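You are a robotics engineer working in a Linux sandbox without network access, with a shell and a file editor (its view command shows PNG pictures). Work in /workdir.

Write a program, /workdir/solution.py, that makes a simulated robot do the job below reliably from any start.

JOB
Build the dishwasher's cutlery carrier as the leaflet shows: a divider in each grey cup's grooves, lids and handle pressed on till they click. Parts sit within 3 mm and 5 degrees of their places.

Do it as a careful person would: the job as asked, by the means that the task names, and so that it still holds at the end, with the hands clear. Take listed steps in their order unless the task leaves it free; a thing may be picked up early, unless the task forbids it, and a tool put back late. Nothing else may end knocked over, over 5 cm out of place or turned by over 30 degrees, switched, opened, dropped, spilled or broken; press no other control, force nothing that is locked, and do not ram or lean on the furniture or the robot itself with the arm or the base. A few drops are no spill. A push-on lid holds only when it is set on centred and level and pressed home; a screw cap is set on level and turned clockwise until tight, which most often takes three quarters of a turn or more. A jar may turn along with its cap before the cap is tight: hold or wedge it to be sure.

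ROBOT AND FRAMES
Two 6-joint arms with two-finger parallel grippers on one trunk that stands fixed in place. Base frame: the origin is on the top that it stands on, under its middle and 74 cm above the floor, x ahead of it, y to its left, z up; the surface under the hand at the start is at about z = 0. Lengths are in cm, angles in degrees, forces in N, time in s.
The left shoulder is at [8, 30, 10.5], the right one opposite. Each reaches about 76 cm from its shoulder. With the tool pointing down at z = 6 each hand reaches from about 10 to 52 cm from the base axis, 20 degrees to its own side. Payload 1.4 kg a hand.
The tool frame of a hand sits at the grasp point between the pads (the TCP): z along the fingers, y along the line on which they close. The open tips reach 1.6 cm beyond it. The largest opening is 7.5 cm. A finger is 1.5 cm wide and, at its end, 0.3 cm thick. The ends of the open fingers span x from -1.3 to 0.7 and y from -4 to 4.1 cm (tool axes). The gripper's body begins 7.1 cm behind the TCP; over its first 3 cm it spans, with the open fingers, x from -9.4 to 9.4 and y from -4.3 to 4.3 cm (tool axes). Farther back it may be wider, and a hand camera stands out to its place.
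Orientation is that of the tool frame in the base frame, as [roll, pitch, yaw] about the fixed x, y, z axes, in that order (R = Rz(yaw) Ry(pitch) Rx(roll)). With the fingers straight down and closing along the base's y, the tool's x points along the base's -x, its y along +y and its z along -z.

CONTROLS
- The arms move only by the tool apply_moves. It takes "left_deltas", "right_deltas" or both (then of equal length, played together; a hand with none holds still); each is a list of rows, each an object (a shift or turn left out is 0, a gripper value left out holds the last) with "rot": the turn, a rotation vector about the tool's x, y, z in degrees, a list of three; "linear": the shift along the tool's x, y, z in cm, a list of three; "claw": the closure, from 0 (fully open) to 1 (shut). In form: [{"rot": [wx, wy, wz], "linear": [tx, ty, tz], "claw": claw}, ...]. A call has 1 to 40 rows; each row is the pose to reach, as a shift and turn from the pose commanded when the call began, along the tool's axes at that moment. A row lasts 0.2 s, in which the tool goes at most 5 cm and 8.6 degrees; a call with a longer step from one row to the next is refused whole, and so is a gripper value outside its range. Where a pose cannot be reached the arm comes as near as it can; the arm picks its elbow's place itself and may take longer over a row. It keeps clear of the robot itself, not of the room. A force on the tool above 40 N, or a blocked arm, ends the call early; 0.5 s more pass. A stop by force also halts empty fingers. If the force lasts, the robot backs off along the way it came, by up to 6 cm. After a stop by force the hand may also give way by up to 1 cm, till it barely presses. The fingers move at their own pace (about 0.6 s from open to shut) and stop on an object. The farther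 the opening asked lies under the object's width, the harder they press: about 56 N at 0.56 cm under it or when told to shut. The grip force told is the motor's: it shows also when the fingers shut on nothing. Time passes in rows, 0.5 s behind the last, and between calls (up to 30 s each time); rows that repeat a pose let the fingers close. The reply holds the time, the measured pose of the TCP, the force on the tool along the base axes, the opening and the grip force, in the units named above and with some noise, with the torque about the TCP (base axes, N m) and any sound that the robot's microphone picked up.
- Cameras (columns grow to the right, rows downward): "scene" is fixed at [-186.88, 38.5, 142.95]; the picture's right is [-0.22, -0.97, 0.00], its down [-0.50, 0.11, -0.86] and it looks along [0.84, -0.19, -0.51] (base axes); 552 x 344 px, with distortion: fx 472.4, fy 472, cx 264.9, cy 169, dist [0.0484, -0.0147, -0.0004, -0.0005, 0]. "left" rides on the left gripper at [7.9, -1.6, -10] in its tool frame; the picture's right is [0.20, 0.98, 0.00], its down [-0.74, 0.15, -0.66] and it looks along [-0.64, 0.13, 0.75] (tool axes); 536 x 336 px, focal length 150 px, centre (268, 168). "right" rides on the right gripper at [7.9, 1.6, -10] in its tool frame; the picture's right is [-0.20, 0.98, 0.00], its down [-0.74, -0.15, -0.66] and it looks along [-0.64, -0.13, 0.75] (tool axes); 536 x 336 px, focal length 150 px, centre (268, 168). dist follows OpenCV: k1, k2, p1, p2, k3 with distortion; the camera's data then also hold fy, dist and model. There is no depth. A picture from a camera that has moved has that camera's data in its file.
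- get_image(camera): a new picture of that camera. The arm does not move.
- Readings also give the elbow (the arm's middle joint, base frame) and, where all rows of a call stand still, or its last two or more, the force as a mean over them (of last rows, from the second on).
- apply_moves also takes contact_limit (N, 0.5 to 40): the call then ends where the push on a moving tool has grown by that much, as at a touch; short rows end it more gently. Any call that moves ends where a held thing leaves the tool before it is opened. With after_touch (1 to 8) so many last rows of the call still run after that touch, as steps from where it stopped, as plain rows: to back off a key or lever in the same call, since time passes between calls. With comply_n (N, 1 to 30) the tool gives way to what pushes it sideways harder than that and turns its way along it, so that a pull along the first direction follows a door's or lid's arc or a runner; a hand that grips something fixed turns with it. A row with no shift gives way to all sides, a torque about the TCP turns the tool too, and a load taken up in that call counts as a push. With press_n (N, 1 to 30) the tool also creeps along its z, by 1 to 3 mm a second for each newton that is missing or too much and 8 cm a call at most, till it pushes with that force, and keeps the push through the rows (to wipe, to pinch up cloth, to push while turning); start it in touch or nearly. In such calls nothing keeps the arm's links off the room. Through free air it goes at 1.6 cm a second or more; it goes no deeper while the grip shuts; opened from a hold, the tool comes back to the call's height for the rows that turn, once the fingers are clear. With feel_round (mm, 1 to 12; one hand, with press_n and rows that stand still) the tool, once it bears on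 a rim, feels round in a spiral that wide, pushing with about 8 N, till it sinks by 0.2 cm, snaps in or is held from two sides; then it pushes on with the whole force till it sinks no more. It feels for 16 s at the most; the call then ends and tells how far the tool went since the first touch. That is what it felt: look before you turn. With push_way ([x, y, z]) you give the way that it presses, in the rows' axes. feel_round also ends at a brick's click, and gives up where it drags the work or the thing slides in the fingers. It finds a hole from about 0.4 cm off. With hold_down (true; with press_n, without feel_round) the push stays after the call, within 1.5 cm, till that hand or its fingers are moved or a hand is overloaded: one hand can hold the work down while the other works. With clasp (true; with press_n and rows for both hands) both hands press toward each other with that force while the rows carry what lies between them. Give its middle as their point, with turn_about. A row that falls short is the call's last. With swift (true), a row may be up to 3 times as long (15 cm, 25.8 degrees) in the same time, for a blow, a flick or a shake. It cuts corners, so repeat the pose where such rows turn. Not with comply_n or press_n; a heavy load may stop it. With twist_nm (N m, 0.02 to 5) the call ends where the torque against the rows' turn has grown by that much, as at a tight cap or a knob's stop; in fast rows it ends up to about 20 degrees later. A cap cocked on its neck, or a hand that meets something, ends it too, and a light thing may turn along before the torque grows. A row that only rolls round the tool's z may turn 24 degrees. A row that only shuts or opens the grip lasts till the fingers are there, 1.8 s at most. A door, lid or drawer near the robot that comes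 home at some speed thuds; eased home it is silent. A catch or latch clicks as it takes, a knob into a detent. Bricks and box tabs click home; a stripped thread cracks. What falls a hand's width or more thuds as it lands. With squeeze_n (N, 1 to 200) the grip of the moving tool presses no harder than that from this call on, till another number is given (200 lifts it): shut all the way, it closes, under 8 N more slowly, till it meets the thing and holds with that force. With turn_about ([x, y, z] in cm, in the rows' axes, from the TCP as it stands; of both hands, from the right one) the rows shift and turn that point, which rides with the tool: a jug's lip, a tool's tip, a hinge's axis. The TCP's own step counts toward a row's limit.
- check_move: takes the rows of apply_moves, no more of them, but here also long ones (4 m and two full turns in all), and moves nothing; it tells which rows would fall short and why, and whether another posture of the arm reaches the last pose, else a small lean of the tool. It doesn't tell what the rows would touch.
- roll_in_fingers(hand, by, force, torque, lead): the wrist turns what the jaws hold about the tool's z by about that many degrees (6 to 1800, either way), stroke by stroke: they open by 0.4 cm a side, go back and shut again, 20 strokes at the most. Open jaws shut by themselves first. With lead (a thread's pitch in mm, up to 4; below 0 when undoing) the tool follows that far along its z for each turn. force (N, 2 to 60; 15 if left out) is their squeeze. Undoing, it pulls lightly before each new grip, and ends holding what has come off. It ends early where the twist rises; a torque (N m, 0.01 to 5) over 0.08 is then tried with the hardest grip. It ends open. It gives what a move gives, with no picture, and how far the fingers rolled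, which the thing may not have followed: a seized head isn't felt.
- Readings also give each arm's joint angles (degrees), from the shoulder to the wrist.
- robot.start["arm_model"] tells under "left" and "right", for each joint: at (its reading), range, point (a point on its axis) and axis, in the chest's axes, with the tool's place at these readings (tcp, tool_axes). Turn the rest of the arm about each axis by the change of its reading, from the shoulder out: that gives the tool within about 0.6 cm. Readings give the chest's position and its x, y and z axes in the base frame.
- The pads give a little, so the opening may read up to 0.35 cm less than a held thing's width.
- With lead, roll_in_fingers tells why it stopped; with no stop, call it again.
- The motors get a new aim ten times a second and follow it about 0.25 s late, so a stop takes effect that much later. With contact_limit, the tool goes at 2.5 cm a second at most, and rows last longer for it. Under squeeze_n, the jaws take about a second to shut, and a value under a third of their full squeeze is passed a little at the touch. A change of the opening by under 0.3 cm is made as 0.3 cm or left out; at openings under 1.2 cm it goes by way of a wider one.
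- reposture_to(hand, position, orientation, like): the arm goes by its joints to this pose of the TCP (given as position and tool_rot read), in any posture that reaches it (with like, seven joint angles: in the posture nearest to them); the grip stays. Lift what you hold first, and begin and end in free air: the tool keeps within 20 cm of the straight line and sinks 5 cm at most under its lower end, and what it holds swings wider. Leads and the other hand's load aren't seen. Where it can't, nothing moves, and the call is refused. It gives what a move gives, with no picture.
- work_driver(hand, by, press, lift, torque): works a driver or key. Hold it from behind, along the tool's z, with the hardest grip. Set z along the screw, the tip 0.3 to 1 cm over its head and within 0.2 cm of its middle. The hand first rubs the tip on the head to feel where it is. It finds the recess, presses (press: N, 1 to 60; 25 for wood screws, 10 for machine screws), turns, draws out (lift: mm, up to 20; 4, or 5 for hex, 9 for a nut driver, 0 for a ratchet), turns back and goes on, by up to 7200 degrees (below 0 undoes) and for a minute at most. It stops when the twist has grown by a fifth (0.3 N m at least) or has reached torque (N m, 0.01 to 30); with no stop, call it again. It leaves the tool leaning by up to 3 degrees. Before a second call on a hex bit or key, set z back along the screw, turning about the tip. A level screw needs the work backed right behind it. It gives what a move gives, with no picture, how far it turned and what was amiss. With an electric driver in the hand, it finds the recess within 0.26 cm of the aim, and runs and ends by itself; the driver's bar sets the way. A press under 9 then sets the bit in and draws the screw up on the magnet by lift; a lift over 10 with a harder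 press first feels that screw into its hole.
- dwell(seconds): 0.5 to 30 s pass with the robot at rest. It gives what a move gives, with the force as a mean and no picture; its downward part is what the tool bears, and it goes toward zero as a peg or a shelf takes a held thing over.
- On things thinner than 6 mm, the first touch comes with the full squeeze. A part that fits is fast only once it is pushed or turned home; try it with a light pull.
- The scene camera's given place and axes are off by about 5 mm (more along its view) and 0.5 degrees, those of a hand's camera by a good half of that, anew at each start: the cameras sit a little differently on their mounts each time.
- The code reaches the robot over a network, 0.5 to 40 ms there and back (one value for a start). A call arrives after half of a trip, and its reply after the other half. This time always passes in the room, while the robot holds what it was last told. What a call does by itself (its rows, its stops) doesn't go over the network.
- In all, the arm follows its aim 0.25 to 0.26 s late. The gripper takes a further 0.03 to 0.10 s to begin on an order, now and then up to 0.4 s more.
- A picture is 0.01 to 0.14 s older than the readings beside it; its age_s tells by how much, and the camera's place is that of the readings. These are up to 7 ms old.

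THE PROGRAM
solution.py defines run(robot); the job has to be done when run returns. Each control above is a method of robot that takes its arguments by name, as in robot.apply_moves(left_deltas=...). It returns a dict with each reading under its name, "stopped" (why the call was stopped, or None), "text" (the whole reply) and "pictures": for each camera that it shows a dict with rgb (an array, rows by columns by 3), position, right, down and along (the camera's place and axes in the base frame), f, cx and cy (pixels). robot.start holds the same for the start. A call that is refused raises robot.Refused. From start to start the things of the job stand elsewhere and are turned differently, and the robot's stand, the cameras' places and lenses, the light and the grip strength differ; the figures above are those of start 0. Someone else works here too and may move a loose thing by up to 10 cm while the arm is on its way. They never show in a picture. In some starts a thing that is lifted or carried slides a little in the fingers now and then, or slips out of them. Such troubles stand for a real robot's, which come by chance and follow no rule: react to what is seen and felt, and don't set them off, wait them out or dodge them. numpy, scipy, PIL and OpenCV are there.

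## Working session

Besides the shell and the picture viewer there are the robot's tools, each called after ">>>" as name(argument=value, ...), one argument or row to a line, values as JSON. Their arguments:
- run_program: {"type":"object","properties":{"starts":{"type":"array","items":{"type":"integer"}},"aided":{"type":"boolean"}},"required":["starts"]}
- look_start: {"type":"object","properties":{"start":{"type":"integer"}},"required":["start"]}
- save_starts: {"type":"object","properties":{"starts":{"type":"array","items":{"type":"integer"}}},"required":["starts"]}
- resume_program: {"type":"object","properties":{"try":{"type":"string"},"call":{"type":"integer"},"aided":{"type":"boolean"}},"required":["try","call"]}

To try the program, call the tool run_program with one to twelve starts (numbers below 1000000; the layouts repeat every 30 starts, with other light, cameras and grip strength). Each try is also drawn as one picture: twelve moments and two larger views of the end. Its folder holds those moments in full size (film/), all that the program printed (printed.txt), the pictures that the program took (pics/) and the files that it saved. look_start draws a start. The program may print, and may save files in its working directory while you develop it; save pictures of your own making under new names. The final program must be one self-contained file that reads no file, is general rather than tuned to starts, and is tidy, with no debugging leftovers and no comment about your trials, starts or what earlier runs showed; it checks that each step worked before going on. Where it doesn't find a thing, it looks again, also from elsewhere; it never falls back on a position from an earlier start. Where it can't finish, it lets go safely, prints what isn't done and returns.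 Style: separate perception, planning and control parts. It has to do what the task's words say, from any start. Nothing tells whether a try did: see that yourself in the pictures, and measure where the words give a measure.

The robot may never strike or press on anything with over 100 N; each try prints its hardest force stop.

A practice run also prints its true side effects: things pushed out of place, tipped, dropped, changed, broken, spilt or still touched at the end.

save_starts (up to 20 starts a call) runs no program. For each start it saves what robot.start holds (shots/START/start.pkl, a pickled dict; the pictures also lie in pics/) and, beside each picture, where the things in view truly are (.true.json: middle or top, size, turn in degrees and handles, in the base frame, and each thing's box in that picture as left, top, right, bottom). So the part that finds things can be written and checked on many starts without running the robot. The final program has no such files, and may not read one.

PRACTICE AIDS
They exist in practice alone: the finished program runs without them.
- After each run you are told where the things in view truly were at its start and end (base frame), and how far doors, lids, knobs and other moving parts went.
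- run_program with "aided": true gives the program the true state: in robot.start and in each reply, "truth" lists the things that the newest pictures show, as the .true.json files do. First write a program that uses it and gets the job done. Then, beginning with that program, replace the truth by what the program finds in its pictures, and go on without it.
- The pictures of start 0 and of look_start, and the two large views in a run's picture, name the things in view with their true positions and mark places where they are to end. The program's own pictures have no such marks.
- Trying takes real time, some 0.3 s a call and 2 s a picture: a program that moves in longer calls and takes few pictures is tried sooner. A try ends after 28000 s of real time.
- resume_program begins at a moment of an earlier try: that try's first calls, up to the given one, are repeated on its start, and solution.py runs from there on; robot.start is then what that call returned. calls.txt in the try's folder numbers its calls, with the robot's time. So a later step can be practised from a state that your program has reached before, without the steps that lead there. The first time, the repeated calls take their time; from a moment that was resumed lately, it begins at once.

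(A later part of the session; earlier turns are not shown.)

```bash
cd /workdir && wc -l src/*.py && cat src/a_geometry.py src/b_parts.py
```

```text
  232 src/a_geometry.py
  147 src/b_parts.py
  495 src/c_perception.py
  199 src/d_search.py
  416 src/e_planning.py
  145 src/f_control.py
  331 src/g_job.py
 1965 total
"""Builds the dishwasher's cutlery carrier: cups, dividers, lids and handle, in the leaflet's order.

Lengths are in cm and angles in degrees, unless a name says otherwise. A pose is a 4 x 4 matrix.
A twist is a small motion: a shift, then a rotation vector in radians.
"""
import contextlib
import functools
import itertools

import cv2
import numpy as np
from scipy.linalg import block_diag
from scipy.spatial import cKDTree
from scipy.spatial.transform import Rotation


class Setback(Exception):
    """A step did not work out; the job looks again and goes on from what it sees."""


# ======================================================================================
# Geometry
# ======================================================================================

def shift(x, y, z):
    pose = np.eye(4)
    pose[:3, 3] = x, y, z
    return pose


def turn(axis, degrees):
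    """The rotation about 'x', 'y' or 'z'; an array of angles gives an array of poses."""
    angle = np.radians(degrees)
    i, j = {"x": (1, 2), "y": (2, 0), "z": (0, 1)}[axis]
    pose = np.zeros(np.shape(angle) + (4, 4)) + np.eye(4)
    pose[..., i, i] = pose[..., j, j] = np.cos(angle)
    pose[..., j, i] = np.sin(angle)
    pose[..., i, j] = -np.sin(angle)
    return pose


def inverse(pose):
    result = np.zeros_like(pose)
    result[..., :3, :3] = np.swapaxes(pose[..., :3, :3], -1, -2)
    result[..., :3, 3:] = -result[..., :3, :3] @ pose[..., :3, 3:]
    result[..., 3, 3] = 1
    return result


def carry(pose, points):
    return points @ np.swapaxes(pose[..., :3, :3], -1, -2) + pose[..., None, :3, 3]


def from_twist(twist):
    pose = shift(*twist[:3])
    pose[:3, :3] = cv2.Rodrigues(np.array(twist[3:], float))[0]
    return pose


def to_twist(pose):
    return np.r_[pose[:3, 3], Rotation.from_matrix(pose[:3, :3]).as_rotvec()]


def adjoint(pose):
    """Turns a twist in the pose's own axes into one in its parent's axes."""
    x, y, z = pose[:3, 3]
    result = np.zeros((6, 6))
    result[:3, :3] = result[3:, 3:] = pose[:3, :3]
    result[:3, 3:] = np.array([[0, -z, y], [z, 0, -x], [-y, x, 0]]) @ pose[:3, :3]
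    return result


def spread(*sigmas, about=np.eye(4)):
    """The covariance of a twist, from three deviations in cm and three in degrees along a pose's axes."""
    return adjoint(about) * np.r_[sigmas[:3], np.radians(sigmas[3:])] ** 2 @ adjoint(about).T


def gap(a, b):
    """The distance and the angle between two poses."""
    twist = to_twist(inverse(a) @ b)
    return np.linalg.norm(twist[:3]), np.degrees(np.linalg.norm(twist[3:]))


def heading(pose):
    return np.degrees(np.arctan2(pose[1, 0], pose[0, 0]))


def on_table(x, y, yaw):
    """A level pose at the table's height; arrays of the three give an array of poses."""
    pose = turn("z", yaw)
    pose[..., 0, 3], pose[..., 1, 3] = x, y
    return pose


def pointing_down(position, yaw=0.0, pitch=0.0):
    """A tool pose whose camera faces along yaw, the fingers leaning that way by pitch."""
    return shift(*position) @ turn("z", yaw) @ turn("y", 180 - pitch)


def raised(pose, height):
    return shift(0, 0, height) @ pose


def between(a, b, share):
    return a @ from_twist(share * to_twist(inverse(a) @ b))


def beads(start, end, step):
    count = int(np.ceil(np.linalg.norm(np.subtract(end, start)[:3]) / step)) + 1
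    return np.linspace(start, end, count)


# ======================================================================================
# The robot's build
# ======================================================================================

SIDES = {"left": 1, "right": -1}
JOINT_LOW = np.array([-148.0, -88, 2, -88, 2, -118])
JOINT_HIGH = np.array([173.0, 118, 175, 88, 178, 118])
UPPER_ARM, FOREARM, WRIST_LINK = 26.4, np.array([24.5, 0, 6.0]), 7.4
TOOL = shift(16.63, 0, -4.4) @ turn("y", 90)
OPEN = 7.5


def arm_base(sign):
    return shift(6, 30 * sign, 10.49)


def link_frames(sign, joints):
    """The frames of the six joints and of the tool, for one posture or an array of them."""
    q = np.moveaxis(joints, -1, 0)
    steps = [turn("z", -sign * q[0]),
             shift(2, 0, 0) @ turn("y", q[1]),
             shift(0, 0, UPPER_ARM) @ turn("y", q[2] - 90),
             shift(*FOREARM) @ turn("y", q[3]),
             shift(WRIST_LINK, 0, 0) @ turn("z", sign * (q[4] - 90)),
             turn("x", -sign * q[5]),
             TOOL]
    return list(itertools.accumulate(steps, np.matmul, initial=arm_base(sign)))[1:]


def joint_axes(sign, frames):
    """Each joint's twist per radian, as columns, in the base frame."""
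    columns = [(-sign, 2), (1, 1), (1, 1), (1, 1), (sign, 2), (-sign, 0)]
    axes = np.stack([way * f[..., :3, k] for (way, k), f in zip(columns, frames)], -2)
    origins = np.stack([f[..., :3, 3] for f in frames[:6]], -2)
    return np.swapaxes(np.concatenate([np.cross(origins, axes), axes], -1), -1, -2)


def solve_joints(sign, tool):
    """The elbow-up posture that gives a tool pose (or an array of them); NaN beyond reach."""
    wrist = inverse(arm_base(sign)) @ tool @ inverse(TOOL)
    x, y, z = np.moveaxis(wrist[..., :3, 3], -1, 0)
    azimuth = np.degrees(np.arctan2(y, x))
    local = turn("z", -azimuth) @ wrist
    side = np.degrees(np.arcsin(np.clip(local[..., 1, 0], -1, 1)))
    pitch = (np.degrees(np.arctan2(-local[..., 2, 0], local[..., 0, 0])) + 90) % 360 - 90
    rest = turn("z", -side) @ turn("y", -pitch) @ local
    roll = np.degrees(np.arctan2(rest[..., 2, 1], rest[..., 1, 1]))
    out = np.hypot(x, y) - 2 - WRIST_LINK * np.cos(np.radians(pitch))
    up = z + WRIST_LINK * np.sin(np.radians(pitch))
    span, fore = np.hypot(out, up), np.linalg.norm(FOREARM)
    with np.errstate(invalid="ignore"):
        at_elbow = np.arccos((UPPER_ARM ** 2 + fore ** 2 - span ** 2) / (2 * UPPER_ARM * fore))
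        at_shoulder = np.arccos((UPPER_ARM ** 2 + span ** 2 - fore ** 2) / (2 * UPPER_ARM * span))
    shoulder = np.degrees(np.arctan2(out, up) - at_shoulder)
    elbow = 180 - np.degrees(at_elbow - np.arctan2(FOREARM[2], FOREARM[0]))
    return np.stack([-sign * azimuth, shoulder, elbow, pitch - shoulder - elbow + 90,
                     90 + sign * side, -sign * roll], -1)


def joint_room(joints):
    """Degrees left to the nearest joint limit."""
    return np.nan_to_num(np.minimum(joints - JOINT_LOW, JOINT_HIGH - joints).min(-1), nan=-99)


def gravity_torques(sign, frames):
    """What the links' weight puts on each joint, in N m."""
    masses = [(1, (0, 0, 13), 1.4), (2, (12, 0, 5), 1.0), (3, (5, 0, 2), 0.45),
              (4, (0, 0, 0), 0.4), (5, (7, 0, 0), 0.7)]
    axes = joint_axes(sign, frames)
    torques = 0
    for link, centre, mass in masses:
        x, y = np.moveaxis((frames[link] @ np.r_[centre, 1])[..., :2, None], -2, 0)
        rise = axes[..., 2, :] + axes[..., 3, :] * y - axes[..., 4, :] * x
        torques = torques - 0.098 * mass * rise * (np.arange(6) <= link)
    return torques


def camera_mount(sign):
    pose = shift(7.92, -1.64 * sign, -10.02)
    axes = [[0.2035 * sign, 0.979, 0], [-0.7385, 0.1535 * sign, -0.6566], [-0.643, 0.1337 * sign, 0.7542]]
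    pose[:3, :3] = Rotation.from_matrix(np.transpose(axes)).as_matrix()
    return pose


# A finger's corners in the tool frame; y counts outward from its gripping face.
FINGER = np.array([[0.75, 0, 1.4], [0.75, 0.25, 1.4], [-0.5, 0, 1.6], [-0.5, 0.25, 1.6],
                   [0.8, 0, -1.3], [0.8, 0.75, -1.3], [-2.4, 0, -1.3], [-2.4, 0.75, -1.3],
                   [0.8, 0, -5.6], [0.8, 2.45, -5.6], [-5.8, 0, -5.6], [-5.8, 2.5, -5.6]])

# The outline of the open right hand as its camera sees it: line ends in the tool frame.
HAND_OUTLINE = np.array([
    [-5.20, 6.43, -6.10, 0.73, 6.22, -6.27], [0.80, 6.17, -5.54, 0.83, 4.52, -1.64],
    [0.83, 4.40, -1.23, 0.83, 3.98, 1.07], [-4.53, 3.81, -5.17, -0.26, 3.65, 0.97],
    [0.69, -6.02, -6.82, 0.67, -6.03, -5.08], [0.69, -5.98, -4.89, 0.68, -4.48, -1.25],
    [0.70, -4.38, -0.83, 0.76, -3.95, 1.13], [-4.14, -3.68, -3.78, -0.40, -3.63, 1.14],
    [-0.02, 2.99, -7.10, -0.04, 0.16, -7.12], [0.48, -0.46, -6.35, 0.46, -1.54, -6.32],
    [-4.02, 2.76, -10.17, -4.02, 2.83, -9.19], [-4.05, -2.87, -10.15, -4.03, -2.91, -9.01],
]).reshape(-1, 2, 3)


def finger_corners(opening):
    return [(FINGER + [0, opening / 2, 0]) * [1, way, 1] for way in (1, -1)]


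# Balls that enclose the arm: link, then x, y, z and radius of the first and the last ball of a row.
ARM_BALLS = [(1, (0, 0, 7, 5), (0, 0, 26.4, 4.8)), (2, (3, 0, 5, 4), (24.5, 0, 6, 4)),
             (3, (3, 0, 0, 4), (7.4, 0, 4, 4.5)), (5, (0, 0, 0, 3.8), (6, 0, 0, 3.5)),
             (6, (-7.8, -4.4, -7.6, 1.8), (-7.8, 4.4, -7.6, 1.8)),
             (6, (-4.4, -4.4, -7.6, 1.9), (-4.4, 4.4, -7.6, 1.9)),
             (6, (-0.8, -4.4, -7.6, 1.8), (-0.8, 4.4, -7.6, 1.8)),
             (6, (1, 0, -12, 1.8), (6, 0, -11, 1.8)), (6, (8.5, -1.6, -10.7, 2), (8.5, 1.6, -10.7, 2))]


def arm_balls(frames):
    """Centres and radii of the balls round an arm, its fingers left out."""
    rows = [(link, beads(first, last, 0.9 * first[3])) for link, first, last in ARM_BALLS]
    return (np.concatenate([carry(frames[link], row[:, :3]) for link, row in rows], -2),
            np.concatenate([row[:, 3] for _, row in rows]))


# ======================================================================================
# The parts
# ======================================================================================

class Solid:
    """A shape that is symmetric in x and y, built by adding and cutting out boxes in turn.

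    A box is (x0, x1, y0, y1, z0, z1, filled). The shape keeps points along its edges.
    """

    def __init__(self, boxes, spacing=0.3):
        mirrored = [(np.round([sorted((sx * b[0], sx * b[1])), sorted((sy * b[2], sy * b[3])), b[4:6]], 3), b[6])
                    for b in boxes for sx in (1, -1) for sy in (1, -1)]
        self.cuts = [np.unique([ends[axis] for ends, _ in mirrored]) for axis in range(3)]
        self.filled = np.zeros([len(c) + 1 for c in self.cuts], bool)
        for ends, filled in mirrored:
            self.filled[tuple(slice(*np.searchsorted(c, e) + 1) for c, e in zip(self.cuts, ends))] = filled
        self.low, self.high = (np.array([c[end] for c in self.cuts]) for end in (0, -1))
        rows = np.concatenate([row for axis in range(3) for row in self._edges(axis, spacing)])
        self.points, self.along, self.outward = rows[:, :3], rows[:, 3:6], rows[:, 6:9]
        self.convex, self.salience = rows[:, 9] > 0, np.ones(len(rows))

    def _edges(self, a, spacing):
        """Yields rows of point, direction, outward signs and convexity for the edges along axis a."""
        b, c = (a + 1) % 3, (a + 2) % 3
        cells = self.filled.transpose(a, b, c).astype(int)
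        codes = cells[:, :-1, :-1] + 2 * cells[:, 1:, :-1] + 4 * cells[:, :-1, 1:] + 8 * cells[:, 1:, 1:]
        corners = {1: (1, 1, 1), 2: (-1, 1, 1), 4: (1, -1, 1), 8: (-1, -1, 1),
                   14: (-1, -1, 0), 13: (1, -1, 0), 11: (-1, 1, 0), 7: (1, 1, 0)}
        for j, k in zip(*np.nonzero(np.isin(codes, list(corners)).any(0))):
            stop = 0
            for code, run in itertools.groupby(codes[:, j, k]):
                start, stop = stop, stop + len(list(run))
                if code not in corners:
                    continue
                first, last = self.cuts[a][start - 1], self.cuts[a][stop - 1]
                if last - first > 0.32:
                    rows = np.zeros((max(1, round((last - first) / spacing)), 10))
                    rows[:, a] = first + (np.arange(len(rows)) + 0.5) / len(rows) * (last - first)
                    rows[:, [b, c, 3 + a]] = self.cuts[b][j], self.cuts[c][k], 1
                    rows[:, [6 + b, 6 + c, 9]] = corners[code]
                    yield rows

    def hides(self, eye, points):
        """Whether the shape lies between the eye and each point."""
        rays = points - eye
        rays[np.abs(rays) < 1e-9] = 1e-9
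        ends = np.stack([self.low - eye, self.high - eye])[:, None] / rays
        near, far = np.maximum(ends.min(0).max(1), 0), np.minimum(ends.max(0).min(1), 1)
        hidden = np.zeros(len(points), bool)
        index = np.nonzero(near < far)[0]
        if len(index):
            rays = rays[index]
            steps = np.concatenate([(c - e) / r[:, None] for c, e, r in zip(self.cuts, eye, rays.T)], 1)
            steps = np.sort(np.clip(steps, near[index, None], far[index, None]), 1)
            row, column = np.nonzero(np.diff(steps) > 1e-6)
            middles = eye + (steps[row, column] + steps[row, column + 1])[:, None] / 2 * rays[row]
            inside = self.filled[tuple(np.searchsorted(c, m) for c, m in zip(self.cuts, middles.T))]
            hidden[index[row[inside]]] = True
        return hidden


SAL = float(__import__("os").environ.get("SAL",0.3))
CUBE = np.array(list(itertools.product((-1, 1), repeat=3)))
WOOD, GREY, GREEN, BLUE = range(4)


class Kind:
    """A sort of thing: its plain body (boxes), the hue of each box and the openings that detail it.

    The roughness tells how far the true thing may differ from this shape.
    """

    def __init__(self, name, hues, body, details=(), spacing=0.3, roughness=0.02):
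        self.name, self.rests, self.least_quality = name, [np.eye(4)], 0.2
        self.plain = Solid([box + (True,) for box in body], spacing)
        self.fine = Solid([box + (True,) for box in body] + list(details), spacing)
        self.fine.salience[cKDTree(self.plain.points).query(self.fine.points)[0] > 0.6 * spacing] = SAL
        corners = np.reshape(body, (-1, 3, 2))
        self.box_middles, self.box_halves = corners.mean(2), np.diff(corners)[..., 0] / 2
        grids = [itertools.product(*(beads([a], [b], 1.5)[:, 0] for a, b in box)) for box in corners]
        grid = np.array([point for grid in grids for point in grid])
        self.dots = np.unique(np.round(np.concatenate([grid, grid * [-1, -1, 1]]), 2), axis=0)
        self.middle = (self.plain.low + self.plain.high) / 2
        self.roughness = roughness ** 2 * spread(1, 1, 1, 4, 4, 4, about=shift(*self.middle))
        self.boxes = np.array([(middle + half * CUBE) * [way, way, 1]
                               for middle, half in zip(self.box_middles, self.box_halves) for way in (1, -1)])
        self.box_hues = np.repeat(np.broadcast_to(hues, len(body)), 2)

    def distance(self, points):
        """How far points in the thing's own axes are from its body; below zero inside it."""
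        folded = np.c_[np.abs(points[:, :2]), points[:, 2]]
        beyond = np.abs(folded[:, None] - self.box_middles) - self.box_halves
        return (np.linalg.norm(np.maximum(beyond, 0), axis=2) + np.minimum(beyond.max(2), 0)).min(1)


def holes(xs, ys, zs):
    return [(*x, *y, *z, False) for x in xs for y in ys for z in zs]


def slots(middles, width):
    return [(m - width / 2, m + width / 2) for m in middles]


CUP_HEIGHT, CUP_FLOOR = 10.0, 0.3
CUP_BODY = [(2.6, 2.9, -4.5, 4.5, 0, 10), (-2.9, 2.9, 4.2, 4.5, 0, 10), (-2.9, 2.9, -4.5, 4.5, 0, 0.3)]
CUP_SLOTS = (holes(slots((0, 1.04, 2.08), 0.4), [(4.2, 4.5)], [(1, 3.6), (4.2, 8.8)])
             + holes([(2.6, 2.9)], slots(0.975 * np.arange(0.5, 4), 0.4), [(1, 3.6), (4.2, 8.8)]))
LID_BODY = [(-2.9, 2.9, -4.5, 4.5, 0.7, 1), (-1.5, 1.5, -0.57, 0.57, 1, 2.6)]
LID_SKIRT = [(2.4, 2.55, 0, 4.15, 0, 0.7, True), (0, 2.55, 4.0, 4.15, 0, 0.7, True)]

GREY_CUP = Kind("grey cup", GREY, CUP_BODY, CUP_SLOTS)
GREEN_CUP = Kind("green cup", GREEN, CUP_BODY, CUP_SLOTS)
BLUE_LID = Kind("slotted lid", BLUE, LID_BODY,
                LID_SKIRT + holes([(0, 0.8), (1.13, 2.4)], [(0.17, 2.08), (2.42, 4)], [(0.7, 1)]))
GREEN_LID = Kind("mesh lid", GREEN, LID_BODY, LID_SKIRT)
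DIVIDER = Kind("divider", GREY, [(-2.55, 2.55, -0.13, 0.13, 0, 8.9)],
               holes([(0, 0.26), (0.76, 1.28), (1.78, 2.05)], [(0, 0.13)], [(0.5, 4.2), (4.7, 8.4)]))
FRAME = Kind("frame", GREY,
             [(-12.5, 12.5, -4.85, 4.85, 0, 0.35), (-12.5, 12.5, 4.62, 4.85, 0, 2.85),
              (-0.1, 0.1, -4.85, 4.85, 0, 2.85), (6.1, 6.3, -4.85, 4.85, 0, 2.85),
              (12.3, 12.5, -4.85, 4.85, 0, 2.85), (13.0, 14.45, -1.43, 1.43, 0, 3.6)],
             holes([(k * 1.045 + 0.21, min(k * 1.045 + 0.84, 12.1)) for k in range(12)],
                   [(0.2, 2.22), (2.62, 4.4)], [(0, 0.35)])
             + [(12.5, 14.8, 0, 1.2, 0, 0.35, True), (12.5, 13.0, 0, 0.8, 0, 2.5, True),
                (13.27, 14.2, 0, 1.18, 0.35, 3.6, False)])
HANDLE = Kind("handle", (GREY, GREY, BLUE),
              [(13.45, 14.05, -1, 1, 0, 17.6), (-14.05, 14.05, -1, 1, 16.95, 17.6), (-5.5, 5.5, -1.15, 1.15, 16.05, 17.75)])
DIVIDER_STAND = Kind("divider stand", WOOD,
                     [(-11.5, 11.5, -3, 3, 0, 1.2), (-3, 3, -0.6, 0.6, 0, 3), (4.8, 10.8, -0.6, 0.6, 0, 3)],
                     spacing=0.5, roughness=0.15)
HANDLE_STAND = Kind("handle stand", WOOD, [(-15, 15, -3, 3, 0, 1.2), (13, 14.5, -1.45, 1.45, 0, 3.4)],
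                    spacing=0.5, roughness=0.12)
LEAFLET = Kind("leaflet", GREY, [(-21, 21, -0.1, 0.1, 0, 30)], spacing=1.0, roughness=0.4)
TRUNK = Kind("trunk", GREY, [(-5.5, 5.5, -5.5, 5.5, 0, 7), (-3.5, 3.5, -3.5, 3.5, 0, 12), (-2, 2, -2, 2, 0, 70)],
             spacing=3)
GRIPPER = Solid([(0, 1.6, 0, 0.8, -1.8, 1.4, True), (0, 3, 0, 2, -5.6, -1.8, True), (0, 6, 0, 4.5, -20, -5.6, True)], 3)

LEAFLET.rests, LEAFLET.least_quality = [turn("x", 30)], 0.15

CUPS, LIDS = (GREY_CUP, GREEN_CUP), (BLUE_LID, GREEN_LID)
STAND_FLOOR, DIVIDER_PITCH = 1.2, 7.8
FRAME_FLOOR, FRAME_WALL, SOCKET_TOP, BAY_PITCH = 0.4, 2.85, 3.6, 6.2
LID_SKIRT_HEIGHT, GROOVE_DEPTH = 0.7, 8.65
CLICKING = (*LIDS, HANDLE)
```

```bash
cd /workdir && cat src/c_perception.py
```

```text
# ======================================================================================
# Perception
# ======================================================================================

class Picture:
    """A hand camera's picture, prepared for measuring edges and colours."""

    def __init__(self, shot, hand):
        rgb = shot["rgb"].astype(np.float32)
        self.height, self.width = rgb.shape[:2]
        self.focal, self.centre = shot["f"], np.array([shot["cx"], shot["cy"]]) - 0.5
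        self.tone = cv2.GaussianBlur(np.log(rgb + 20), (0, 0), 0.6)
        self.rgb, self.hand, self.joints, self.opening = rgb, hand, hand.joints, hand.opening
        slopes = np.hypot(*np.gradient(self.tone.mean(2)))
        self.contrast = np.clip(0.2 * np.percentile(slopes, 97), 0.035, 0.06)

    def blind(self):
        """Marks the pixels that the camera's own hand takes up."""
        mask = np.zeros((self.height, self.width), np.uint8)
        housing = np.array([[73, 168], [-47, 168], [-87, 128], [-117, 83], [-104, 56], [108, 56], [103, 108]])
        cv2.fillPoly(mask, [np.int32(housing * [-self.hand.sign, 1] + self.centre + 0.5)], 1)
        for corners in finger_corners(self.opening):
            for piece in (corners[:8], corners[4:]):
                pixels = np.int32(np.round(self.project(carry(inverse(self.hand.mount()), piece))))
                cv2.fillConvexPoly(mask, cv2.convexHull(pixels), 1)
        return cv2.dilate(mask, np.ones((5, 5), np.uint8))

    def to_camera(self):
        return inverse(self.hand.camera_at(self.joints))

    def size_of(self, kind, pose):
        """How large a thing at this pose in the camera shows."""
        points = carry(pose, kind.plain.points[::8])
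        return np.sum(self.shows(points) / np.maximum(np.linalg.norm(points, axis=1), 15) ** 2)

    def project(self, points):
        return self.focal * points[..., :2] / np.maximum(points[..., 2:], 0.5) + self.centre

    def shows(self, points):
        """Whether points (in the camera's axes) fall into the free part of the picture."""
        pixels = self.project(points)
        inside = (points[..., 2] > 1.5) & (pixels > 2).all(-1) & (pixels < [self.width - 3, self.height - 3]).all(-1)
        return inside & (self.lookup(self.blind, pixels) == 0)

    def lookup(self, layer, pixels):
        columns = np.clip(pixels[..., 0] + 0.5, 0, self.width - 1).astype(int)
        rows = np.clip(pixels[..., 1] + 0.5, 0, self.height - 1).astype(int)
        return layer[rows, columns]

    def hues(self):
        """Each pixel's class of colour; the hand's dark grey housing gives the white balance."""
        housing = self.rgb[-28:-4, self.width // 2 - 18:self.width // 2 + 18].mean((0, 1))
        tone = np.log(cv2.GaussianBlur(self.rgb, (0, 0), 0.7) + 5) - np.log(housing + 5)
        chroma = tone[..., [0, 2]] - tone[..., [1]]
        classes = {WOOD: (0.2, -0.22), GREY: (0, 0), GREEN: (-0.7, -0.06), BLUE: (-0.4, 0.4)}
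        return np.argmin([np.sum((chroma - np.float32(classes[hue])) ** 2, -1) for hue in sorted(classes)], 0)

    def directions(self):
        """For each pixel and eight directions, how well an edge nearby runs that way."""
        grey = self.tone.mean(2, keepdims=True)
        vivid = grey + 2 * (self.tone - grey)
        dx, dy = (cv2.Sobel(vivid, -1, *order, scale=1 / 8) for order in ((1, 0), (0, 1)))
        xx, yy, xy = (np.mean(product, 2) for product in (dx * dx, dy * dy, dx * dy))
        strength, across = (xx + yy) / (xx + yy + 0.05 ** 2), np.arctan2(2 * xy, xx - yy)
        layers = np.dstack([strength * np.maximum(-np.cos(across - k * np.pi / 4), 0) ** 3 for k in range(8)])
        layers = cv2.GaussianBlur(cv2.dilate(np.float32(layers), np.ones((3, 3))), (0, 0), 1.0)
        return layers - 0.5 * cv2.blur(layers, (15, 15))

    def runs_along(self, points, ahead):
        """How well an edge runs from each point (in the camera's axes) toward the one ahead of it."""
        pixels = self.project(points)
        run = self.project(ahead) - pixels
        direction = np.round(np.arctan2(run[..., 1:], run[..., :1]) * 8 / np.pi).astype(int) % 8
        return np.take_along_axis(self.lookup(self.directions, pixels), direction, -1)[..., 0]

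    def edges_across(self, pixels, normals, reach):
        """Scans across each pixel in half-pixel steps: the edges' offsets and strengths (0 to 1)."""
        steps = np.arange(-reach - 1, reach + 1.1, 0.5, dtype=np.float32)
        line = np.float32(pixels)[:, None] + steps[:, None] * np.float32(normals)[:, None]
        sideways = np.float32(normals[:, None, ::-1] * [1, -1])
        profile = sum(cv2.remap(self.tone, line + k * sideways, None, cv2.INTER_LINEAR,
                                borderMode=cv2.BORDER_REPLICATE) for k in (-1, 0, 1)) / 3
        red, green, blue = np.moveaxis(profile[:, 2:] - profile[:, :-2], -1, 0)
        grey = (red + green + blue) / 3
        slope = np.sqrt(grey ** 2 + 4 * ((red - grey) ** 2 + (green - grey) ** 2 + (blue - grey) ** 2))
        before, here, after = slope[:, :-2], slope[:, 1:-1], slope[:, 2:]
        peak = (here >= after) & (here > before)
        offsets = steps[2:-2] + 0.25 * peak * (before - after) / np.minimum(before - 2 * here + after, -1e-6)
        return offsets, peak * here ** 2 / (here ** 2 + self.contrast ** 2)


class Edges:
    """Points on a thing's edges, in its own axes, that a picture should show."""

    def __init__(self, picture, points, along):
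        self.picture, self.points, self.along = picture, points, along
        self.share, self.clarity = 1.0, np.ones(len(points))

    @classmethod
    def in_view(cls, picture, solid, pose, screens=(), most=600):
        """The solid's edges that neither it nor the screens (solid, pose in the camera) hide."""
        eye = inverse(pose)[:3, 3]
        facing = ((eye - solid.points) * solid.outward > 0).sum(1)
        index = np.nonzero(np.where(solid.convex, facing > 0, facing == 2))[0]
        lifted = solid.points + 0.02 * solid.outward
        index = index[~solid.hides(eye, lifted[index])]
        unscreened = max(len(index), 1)
        index = index[picture.shows(carry(pose, solid.points[index]))]
        for other, other_pose in screens:
            camera = inverse(other_pose)
            index = index[~other.hides(camera[:3, 3], carry(camera @ pose, lifted[index]))]
        tally = np.cumsum(solid.salience[index])
        chosen = index[np.diff(np.floor(tally * min(most / max(tally.max(initial=0), 1), 1)), prepend=0) > 0]
        edges = cls(picture, solid.points[chosen], solid.along[chosen])
        edges.share = len(index) / unscreened
        if len(index):
            edges.discount_crowded(pose, solid.points[index], solid.along[index])
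        return edges

    def discount_crowded(self, pose, points, along):
        """Trusts an edge less where a parallel one runs too near for the picture to tell them apart."""
        pixels, normals, _, _ = self.linearise(pose)
        apart = np.float32(self.picture.project(carry(pose, points)))[None] - np.float32(pixels)[:, None]
        across = np.abs(apart[..., 0] * normals[:, :1] + apart[..., 1] * normals[:, 1:])
        lengthwise = np.abs(apart[..., 0] * normals[:, 1:] - apart[..., 1] * normals[:, :1])
        rival = (across > 0.4) & (lengthwise < 2.5) & (self.along @ along.T > 0.5)
        self.clarity = np.clip((np.where(rival, across, 9).min(1) / 2.5) ** 2, 0.15, 1)

    def linearise(self, pose):
        """Pixels, normals, the pixels' shift along these per twist of the thing, and weights."""
        points, along = carry(pose, self.points), self.along @ pose[:3, :3].T
        depth = np.maximum(points[:, 2:], 1.0)
        tangents = along[:, :2] * depth - points[:, :2] * along[:, 2:]
        lengths = np.linalg.norm(tangents, axis=1, keepdims=True) + 1e-9
        normals = tangents[:, ::-1] * [-1, 1] / lengths
        scale = self.picture.focal / depth
        gradient = np.c_[normals, -(normals * points[:, :2] / depth).sum(1)] * scale @ pose[:3, :3]
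        weights = np.minimum(0.15 * lengths * scale / depth, 1)[:, 0] * self.clarity
        return self.picture.project(points), normals, np.c_[gradient, np.cross(self.points, gradient)], weights

    def doubt(self, pose, covariance):
        """How many pixels the edges may be off."""
        _, _, jacobian, weights = self.linearise(pose)
        return np.sqrt(np.average((jacobian @ covariance * jacobian).sum(1), weights=weights))

    def match(self, poses):
        """A quick score for each of many poses."""
        points, ahead = (carry(np.float32(poses), np.float32(self.points + k * self.along)) for k in (0, 0.2))
        return np.mean(self.picture.runs_along(points, ahead) * self.picture.shows(points), 1)

    def search(self, pose, twist, covariance, scale, rng):
        """The best of many twists that move the edges by about `scale` pixels."""
        pixels, normals, jacobian, weights = self.linearise(pose @ from_twist(twist))
        prior = np.linalg.inv(covariance)
        narrowed = np.linalg.inv(prior + jacobian.T * weights @ jacobian / (weights.sum() * scale ** 2))
        trials = rng.standard_normal((700, 6)) @ np.linalg.cholesky(narrowed).T * 1.3
        trials[0] = 0
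        reach, width = np.ceil(3 * scale), max(0.8, scale / 3)
        _, strengths = self.picture.edges_across(pixels, normals, reach)
        table = np.zeros_like(strengths)
        for k in range(-int(4 * width), int(4 * width) + 1):
            np.maximum(table, np.roll(strengths, k, 1) * np.float32(np.exp(-(k / width) ** 2 / 8)), out=table)
        table[:, [0, -1]] = 0.2
        columns = np.clip(2 * (np.float32(trials) @ np.float32(jacobian.T) + reach) + 0.5, 0, table.shape[1] - 1)
        scores = table[np.arange(len(table)), columns.astype(np.int32)] @ weights / weights.sum()
        trials += twist
        return trials[np.argmax(scores - 0.004 * (trials @ prior * trials).sum(1))]

    def refine(self, pose, twist, covariance):
        """Draws the edges onto the nearest ones in the picture: twist, its information and a score."""
        prior = np.linalg.inv(covariance)
        for width in (1.5, 1.2, 1.0, 0.8, 0.8):
            pixels, normals, jacobian, weights = self.linearise(pose @ from_twist(twist))
            offsets, strengths = self.picture.edges_across(pixels, normals, np.ceil(2.5 * width))
            strengths = strengths * np.exp(-0.5 * (offsets / width) ** 2)
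            best = np.arange(len(pixels)), strengths.argmax(1)
            independent = 30 / (30 + weights.sum())
            weighted = jacobian.T * weights * strengths[best] * independent / (0.5 * width) ** 2
            information = weighted @ jacobian
            twist = twist + np.linalg.solve(information + prior, weighted @ offsets[best] - prior @ twist)
        return twist, information, np.average(strengths[best], weights=weights)


class Fit:
    """Where a picture shows a thing that was expected at `pose` in the camera, give or take `covariance`."""

    def __init__(self, picture, kind, pose, covariance, screens, rng):
        self.score = self.size = self.doubt = 0.0
        edges, twist = Edges.in_view(picture, kind.plain, pose, screens, 250), np.zeros(6)
        self.share = edges.share
        if len(edges.points) < 15:
            return
        self.doubt = edges.doubt(pose, covariance)
        scale = min(1.5 * self.doubt, 14)
        while scale > 4:
            twist = edges.search(pose, twist, covariance, scale, rng)
            scale /= 2
        edges = Edges.in_view(picture, kind.fine, pose @ from_twist(twist), screens)
        if len(edges.points) < 15:
            return
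        while scale > 1.2:
            twist = edges.search(pose, twist, covariance, scale, rng)
            scale /= 2
        twist, information, self.score = edges.refine(pose, twist, covariance)
        trust = np.linalg.inv(np.eye(6) + information @ kind.roughness)
        self.information, self.pull = trust @ information, trust @ np.linalg.solve(covariance, twist)
        self.pose = pose @ from_twist(twist)
        self.size = edges.linearise(self.pose)[3].sum()

    def good(self):
        """A strong match, the stronger where it could have caught the wrong edges."""
        return self.size > 25 and self.score > (0.45 if self.share > 0.55 or self.doubt < 2.5 else 0.62)


class Hand:
    """What is known of one arm: its readings, and by how much the true hand lies off them."""

    BASE, OFFSET, SAG, PLAY, TOOL, MOUNT = (slice(k, k + 6) for k in range(0, 36, 6))
    PLAY_COVARIANCE = np.diag([0.15, 0.15, 0.2, 0.25, 0.3, 0.3]) ** 2

    def __init__(self, world, side):
        self.world, self.side, self.sign = world, side, SIDES[side]
        mean = np.zeros(36)
        mean[self.BASE] = 0, 0, -0.3, 0, np.radians(-1.1), 0
        mean[self.SAG] = 0, 0.07, 0.07, 0.5, 0.15, 0
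        self.slot = world.extend(mean, block_diag(
            spread(0.8, 0.3, 0.4, 0.3, 0.5, 0.3), np.diag([0.5, 0.6, 1, 1, 1.3, 2]) ** 2,
            np.diag([0.01, 0.04, 0.1, 0.2, 0.2, 0.01]) ** 2, self.PLAY_COVARIANCE,
            spread(0.25, 0.25, 0.3, 0.3, 0.3, 0.3), spread(0.15, 0.16, 0.25, 0.2, 0.2, 0.2)))
        self.joints, self.opening, self.grip = np.zeros(6), OPEN, None

    def read(self, reply):
        tool = shift(*reply[self.side + "_position"])
        tool[:3, :3] = Rotation.from_euler("xyz", reply[self.side + "_tool_rot"], degrees=True).as_matrix()
        joints, finer = np.delete(reply[self.side + "_joint angles"], 2), solve_joints(self.sign, tool)
        if np.all(np.abs(finer - joints) < 1):
            joints = finer
        self.assume(joints)
        self.opening = reply[self.side + "_grip_width"]

    def assume(self, joints):
        """Takes the arm to stand at these readings; the joints' play is forgotten as far as they differ."""
        moved = np.abs(joints - self.joints)
        kept = np.exp(-(moved + 0.3 * moved.max()) / 25)
        self.world.fade(self.slot[self.PLAY], kept, self.PLAY_COVARIANCE * (1 - kept ** 2))
        self.joints = joints

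    def frames(self, joints):
        """The true frames of links and tool at these joint readings."""
        errors = self.world.state[self.slot]
        sag = errors[self.SAG] * gravity_torques(self.sign, link_frames(self.sign, joints))
        base = arm_base(self.sign) @ from_twist(errors[self.BASE]) @ inverse(arm_base(self.sign))
        frames = [base @ f for f in link_frames(self.sign, joints + errors[self.OFFSET] + errors[self.PLAY] + sag)]
        frames[-1] = frames[-1] @ from_twist(errors[self.TOOL])
        return frames

    def joints_for(self, tool):
        """The joint readings at which the tool truly has this pose (or array of poses)."""
        joints = wanted = solve_joints(self.sign, tool)
        for _ in range(3):
            joints = joints + wanted - solve_joints(self.sign, self.frames(joints)[-1])
        return joints

    def pose(self):
        return self.frames(self.joints)[-1]

    def mount(self):
        return camera_mount(self.sign) @ from_twist(self.world.state[self.slot[self.MOUNT]])

    def camera_at(self, joints):
        return self.frames(joints)[-1] @ self.mount()

    def camera(self):
        return self.camera_at(self.joints)

    def locate(self):
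        """The tool's pose, and its twist in the base frame per change of the world's state."""
        frames = self.frames(self.joints)
        per_degree = np.radians(joint_axes(self.sign, frames))
        torques = gravity_torques(self.sign, frames)
        jacobian = np.zeros((6, len(self.world.state)))
        jacobian[:, self.slot[:self.MOUNT.start]] = np.hstack([
            adjoint(arm_base(self.sign)), per_degree, per_degree * torques, per_degree, adjoint(frames[-1])])
        return frames[-1], jacobian

    def locate_camera(self):
        tool, jacobian = self.locate()
        camera = tool @ self.mount()
        jacobian[:, self.slot[self.MOUNT]] = adjoint(camera)
        return camera, jacobian


class Part:
    """A thing whose pose is tracked: on the table, in a hand or seated in another part."""

    def __init__(self, world, kind):
        self.world, self.kind, self.found = world, kind, False
        self.slot = world.extend(np.zeros(6), np.eye(6))
        self.parent, self.anchor, self.slack = None, np.eye(4), np.zeros((6, 6))

    def put(self, parent, pose, covariance, slack=None):
        """Sets the pose anew, in the axes of the parent (None for the table).

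        The slack tells how the part may shift unnoticed; it is the covariance if left out.
        """
        self.parent, self.anchor, self.slack = parent, pose, covariance if slack is None else slack
        self.world.fade(self.slot, np.zeros(6), covariance)
        self.found = True

    def lay(self, pose, sigma=0.3):
        """Sets the pose anew as one of rest on the table."""
        level = inverse(pose) @ shift(*pose[:2, 3], 0)
        self.put(None, pose, spread(sigma, sigma, 0.01, 0.03, 0.03, min(10 * sigma, 30), about=level),
                 spread(0.3, 0.3, 0.002, 0.01, 0.01, 3, about=level))

    def lose(self):
        """Keeps the pose only as a hint where to look for the part."""
        self.put(None, self.pose(), np.eye(6))
        self.found = False

    def root(self):
        """The part at the bottom of the assembly that this one is in."""
        return self.parent.root() if isinstance(self.parent, Part) else self

    def members(self):
        return [part for part in self.world.stock if part.root() is self]

    def loosen(self, covariance):
        self.world.fade(self.slot, np.ones(6), covariance)

    def slips(self, count):
        """Random motions of the part in its own axes, well beyond its slack; in a seat, it can only rise."""
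        twists = self.world.rng.multivariate_normal(np.zeros(6), 9 * self.slack, count, method="eigh")
        if isinstance(self.parent, Part):
            twists[:, 2] = np.abs(twists[:, 2])
        return np.linalg.matrix_power(np.array([from_twist(twist / 8) for twist in twists]), 8)

    def local(self):
        return self.anchor @ from_twist(self.world.state[self.slot])

    def pose(self):
        return self.local() if self.parent is None else self.parent.pose() @ self.local()

    def locate(self):
        pose, jacobian = np.eye(4), np.zeros((6, len(self.world.state)))
        if self.parent is not None:
            pose, jacobian = self.parent.locate()
        pose = pose @ self.local()
        jacobian[:, self.slot] = adjoint(pose)
        return pose, jacobian


class World:
    """A Kalman filter over both arms' errors and the poses of all things found."""

    def __init__(self):
        self.state, self.covariance = np.zeros(0), np.zeros((0, 0))
        self.rng = np.random.default_rng(0)
        self.hands = {side: Hand(self, side) for side in SIDES}
        self.stock = []

    @property
    def parts(self):
        """The things whose place is known."""
        return [part for part in self.stock if part.root().found]

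    def missing(self):
        return [part for part in self.stock if part.root() is part and not part.found]

    def extend(self, mean, covariance):
        self.state, self.covariance = np.r_[self.state, mean], block_diag(self.covariance, covariance)
        return np.arange(len(self.state))[-len(mean):]

    def fade(self, slot, kept, covariance):
        self.state[slot] *= kept
        self.covariance[slot] *= kept[:, None]
        self.covariance[:, slot] *= kept
        self.covariance[np.ix_(slot, slot)] += covariance

    def add(self, kind):
        self.stock.append(Part(self, kind))
        return self.stock[-1]

    def all(self, kind):
        return [part for part in self.parts if part.kind is kind]

    def other(self, hand):
        return next(other for other in self.hands.values() if other is not hand)

    def load(self, hand):
        """The part in that hand, if any."""
        return next((part for part in self.parts if part.parent is hand), None)

    def seen_from(self, hand, thing):
        """A thing's pose in the hand's camera, and its own twist per change of the state."""
        camera, camera_jacobian = hand.locate_camera()
        pose, jacobian = thing.locate()
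        return inverse(camera) @ pose, adjoint(inverse(pose)) @ (jacobian - camera_jacobian)

    def absorb(self, hand, thing, measured, information, pull):
        """Corrects the state by a fit: the thing's pose in the camera, and which way the edges still pull it."""
        start = self.state.copy()
        for _ in range(2):
            pose, jacobian = self.seen_from(hand, thing)
            cross = self.covariance @ jacobian.T
            gain = cross @ np.linalg.inv(np.eye(6) + information @ jacobian @ cross)
            miss = to_twist(inverse(pose) @ measured) + jacobian @ (self.state - start)
            self.state = start + gain @ (pull + information @ miss)
        self.covariance -= gain @ information @ cross.T
        self.covariance = (self.covariance + self.covariance.T) / 2

    def measure_mount(self, hand, picture):
        """Finds how the camera sits on the open hand from the hand's outline."""
        lines = HAND_OUTLINE * [1, -hand.sign, 1]
        points = np.concatenate([np.linspace(a, b, 21)[1::2] for a, b in lines])
        along = np.repeat(lines[:, 1] - lines[:, 0], 10, 0)
        edges = Edges(picture, points, along / np.linalg.norm(along, axis=1, keepdims=True))
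        pose, jacobian = self.seen_from(hand, hand)
        covariance, twist = jacobian @ self.covariance @ jacobian.T, np.zeros(6)
        for scale in (6, 3, 1.5):
            twist = edges.search(pose, twist, covariance, scale, self.rng)
        twist, information, score = edges.refine(pose, twist, covariance)
        if score > 0.45:
            self.absorb(hand, hand, pose @ from_twist(twist), information, np.linalg.solve(covariance, twist))

    @contextlib.contextmanager
    def as_in(self, picture):
        """Takes the arm to stand, for a while, as it did when it took an earlier picture."""
        now = picture.hand.joints
        picture.hand.assume(picture.joints)
        yield picture.hand
        picture.hand.assume(now)

    @contextlib.contextmanager
    def on_trial(self, missing):
        """Undoes what is learnt while a missing thing is tried at some place."""
        before = self.state.copy(), self.covariance.copy()
        yield
        (self.state, self.covariance), missing.found = before, False

    def screens(self, hand):
        """Each known thing's pose in the hand's camera."""
        camera = inverse(hand.camera())
        return {part: camera @ part.pose() for part in self.parts}

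    def fit(self, hand, picture, part, widely=False):
        """Fits one part, or finds it shifted, and takes a good fit in."""
        def fit_at(pose, covariance):
            return Fit(picture, part.kind, pose, covariance, screens, self.rng)

        pose, jacobian = self.seen_from(hand, part)
        screens = [(other.kind.plain, place) for other, place in self.screens(hand).items() if other is not part]
        screens.append((GRIPPER, inverse(hand.camera()) @ self.other(hand).pose() @ shift(-1, 0, 0)))
        covariance, root = jacobian @ self.covariance @ jacobian.T, part.root()
        fit = fit_at(pose, covariance)
        if fit.score < 0.7 and fit.share > 0.25:
            lever = jacobian[:, root.slot]
            shifted = fit_at(pose, covariance + lever @ root.slack @ lever.T)
            if shifted.good() and shifted.score > fit.score + 0.05:
                root.loosen(root.slack)
                fit = shifted
        if widely and fit.score < 0.55 and fit.size > 40 and fit.share > 0.25:
            edges, options = Edges.in_view(picture, part.kind.plain, pose, screens, 100), []
            for link in {root, part}:
                lever, own = jacobian[:, link.slot], inverse(link.pose()) @ part.pose()
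                slips = link.slips(2500)
                poses = pose @ inverse(own) @ slips @ own
                options += [(fit_at(poses[k], covariance + lever @ link.slack @ lever.T / 2), link, slips[k])
                            for k in np.argsort(-edges.match(poses))[:3]]
            slipped, link, slip = max(options, key=lambda option: option[0].score)
            if slipped.good() and slipped.score > max(fit.score + 0.12, 0.55):
                link.put(link.parent, link.local() @ slip, link.slack)
                fit = slipped
        if fit.good():
            self.absorb(hand, part, fit.pose, fit.information, fit.pull)
        return fit

    def largest_first(self, hand, picture):
        screens = self.screens(hand)
        return sorted(screens, key=lambda part: -picture.size_of(part.kind, screens[part]))

    def track(self, hand, picture, wanted=(), most=6):
        """Fits the wanted things and those that show best, what the other hand holds last, and returns their fits."""
        order = [part for rank, part in enumerate(self.largest_first(hand, picture)) if rank < most or part in wanted]
        order.sort(key=lambda part: part.parent is self.other(hand))
        fits = {part: self.fit(hand, picture, part) for part in order}
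        for part in order:
            if fits[part].score < 0.55 and (part in wanted or isinstance(part.parent, Part) and fits[part].share > 0.5):
                fits[part] = self.fit(hand, picture, part, widely=True)
        return fits
```

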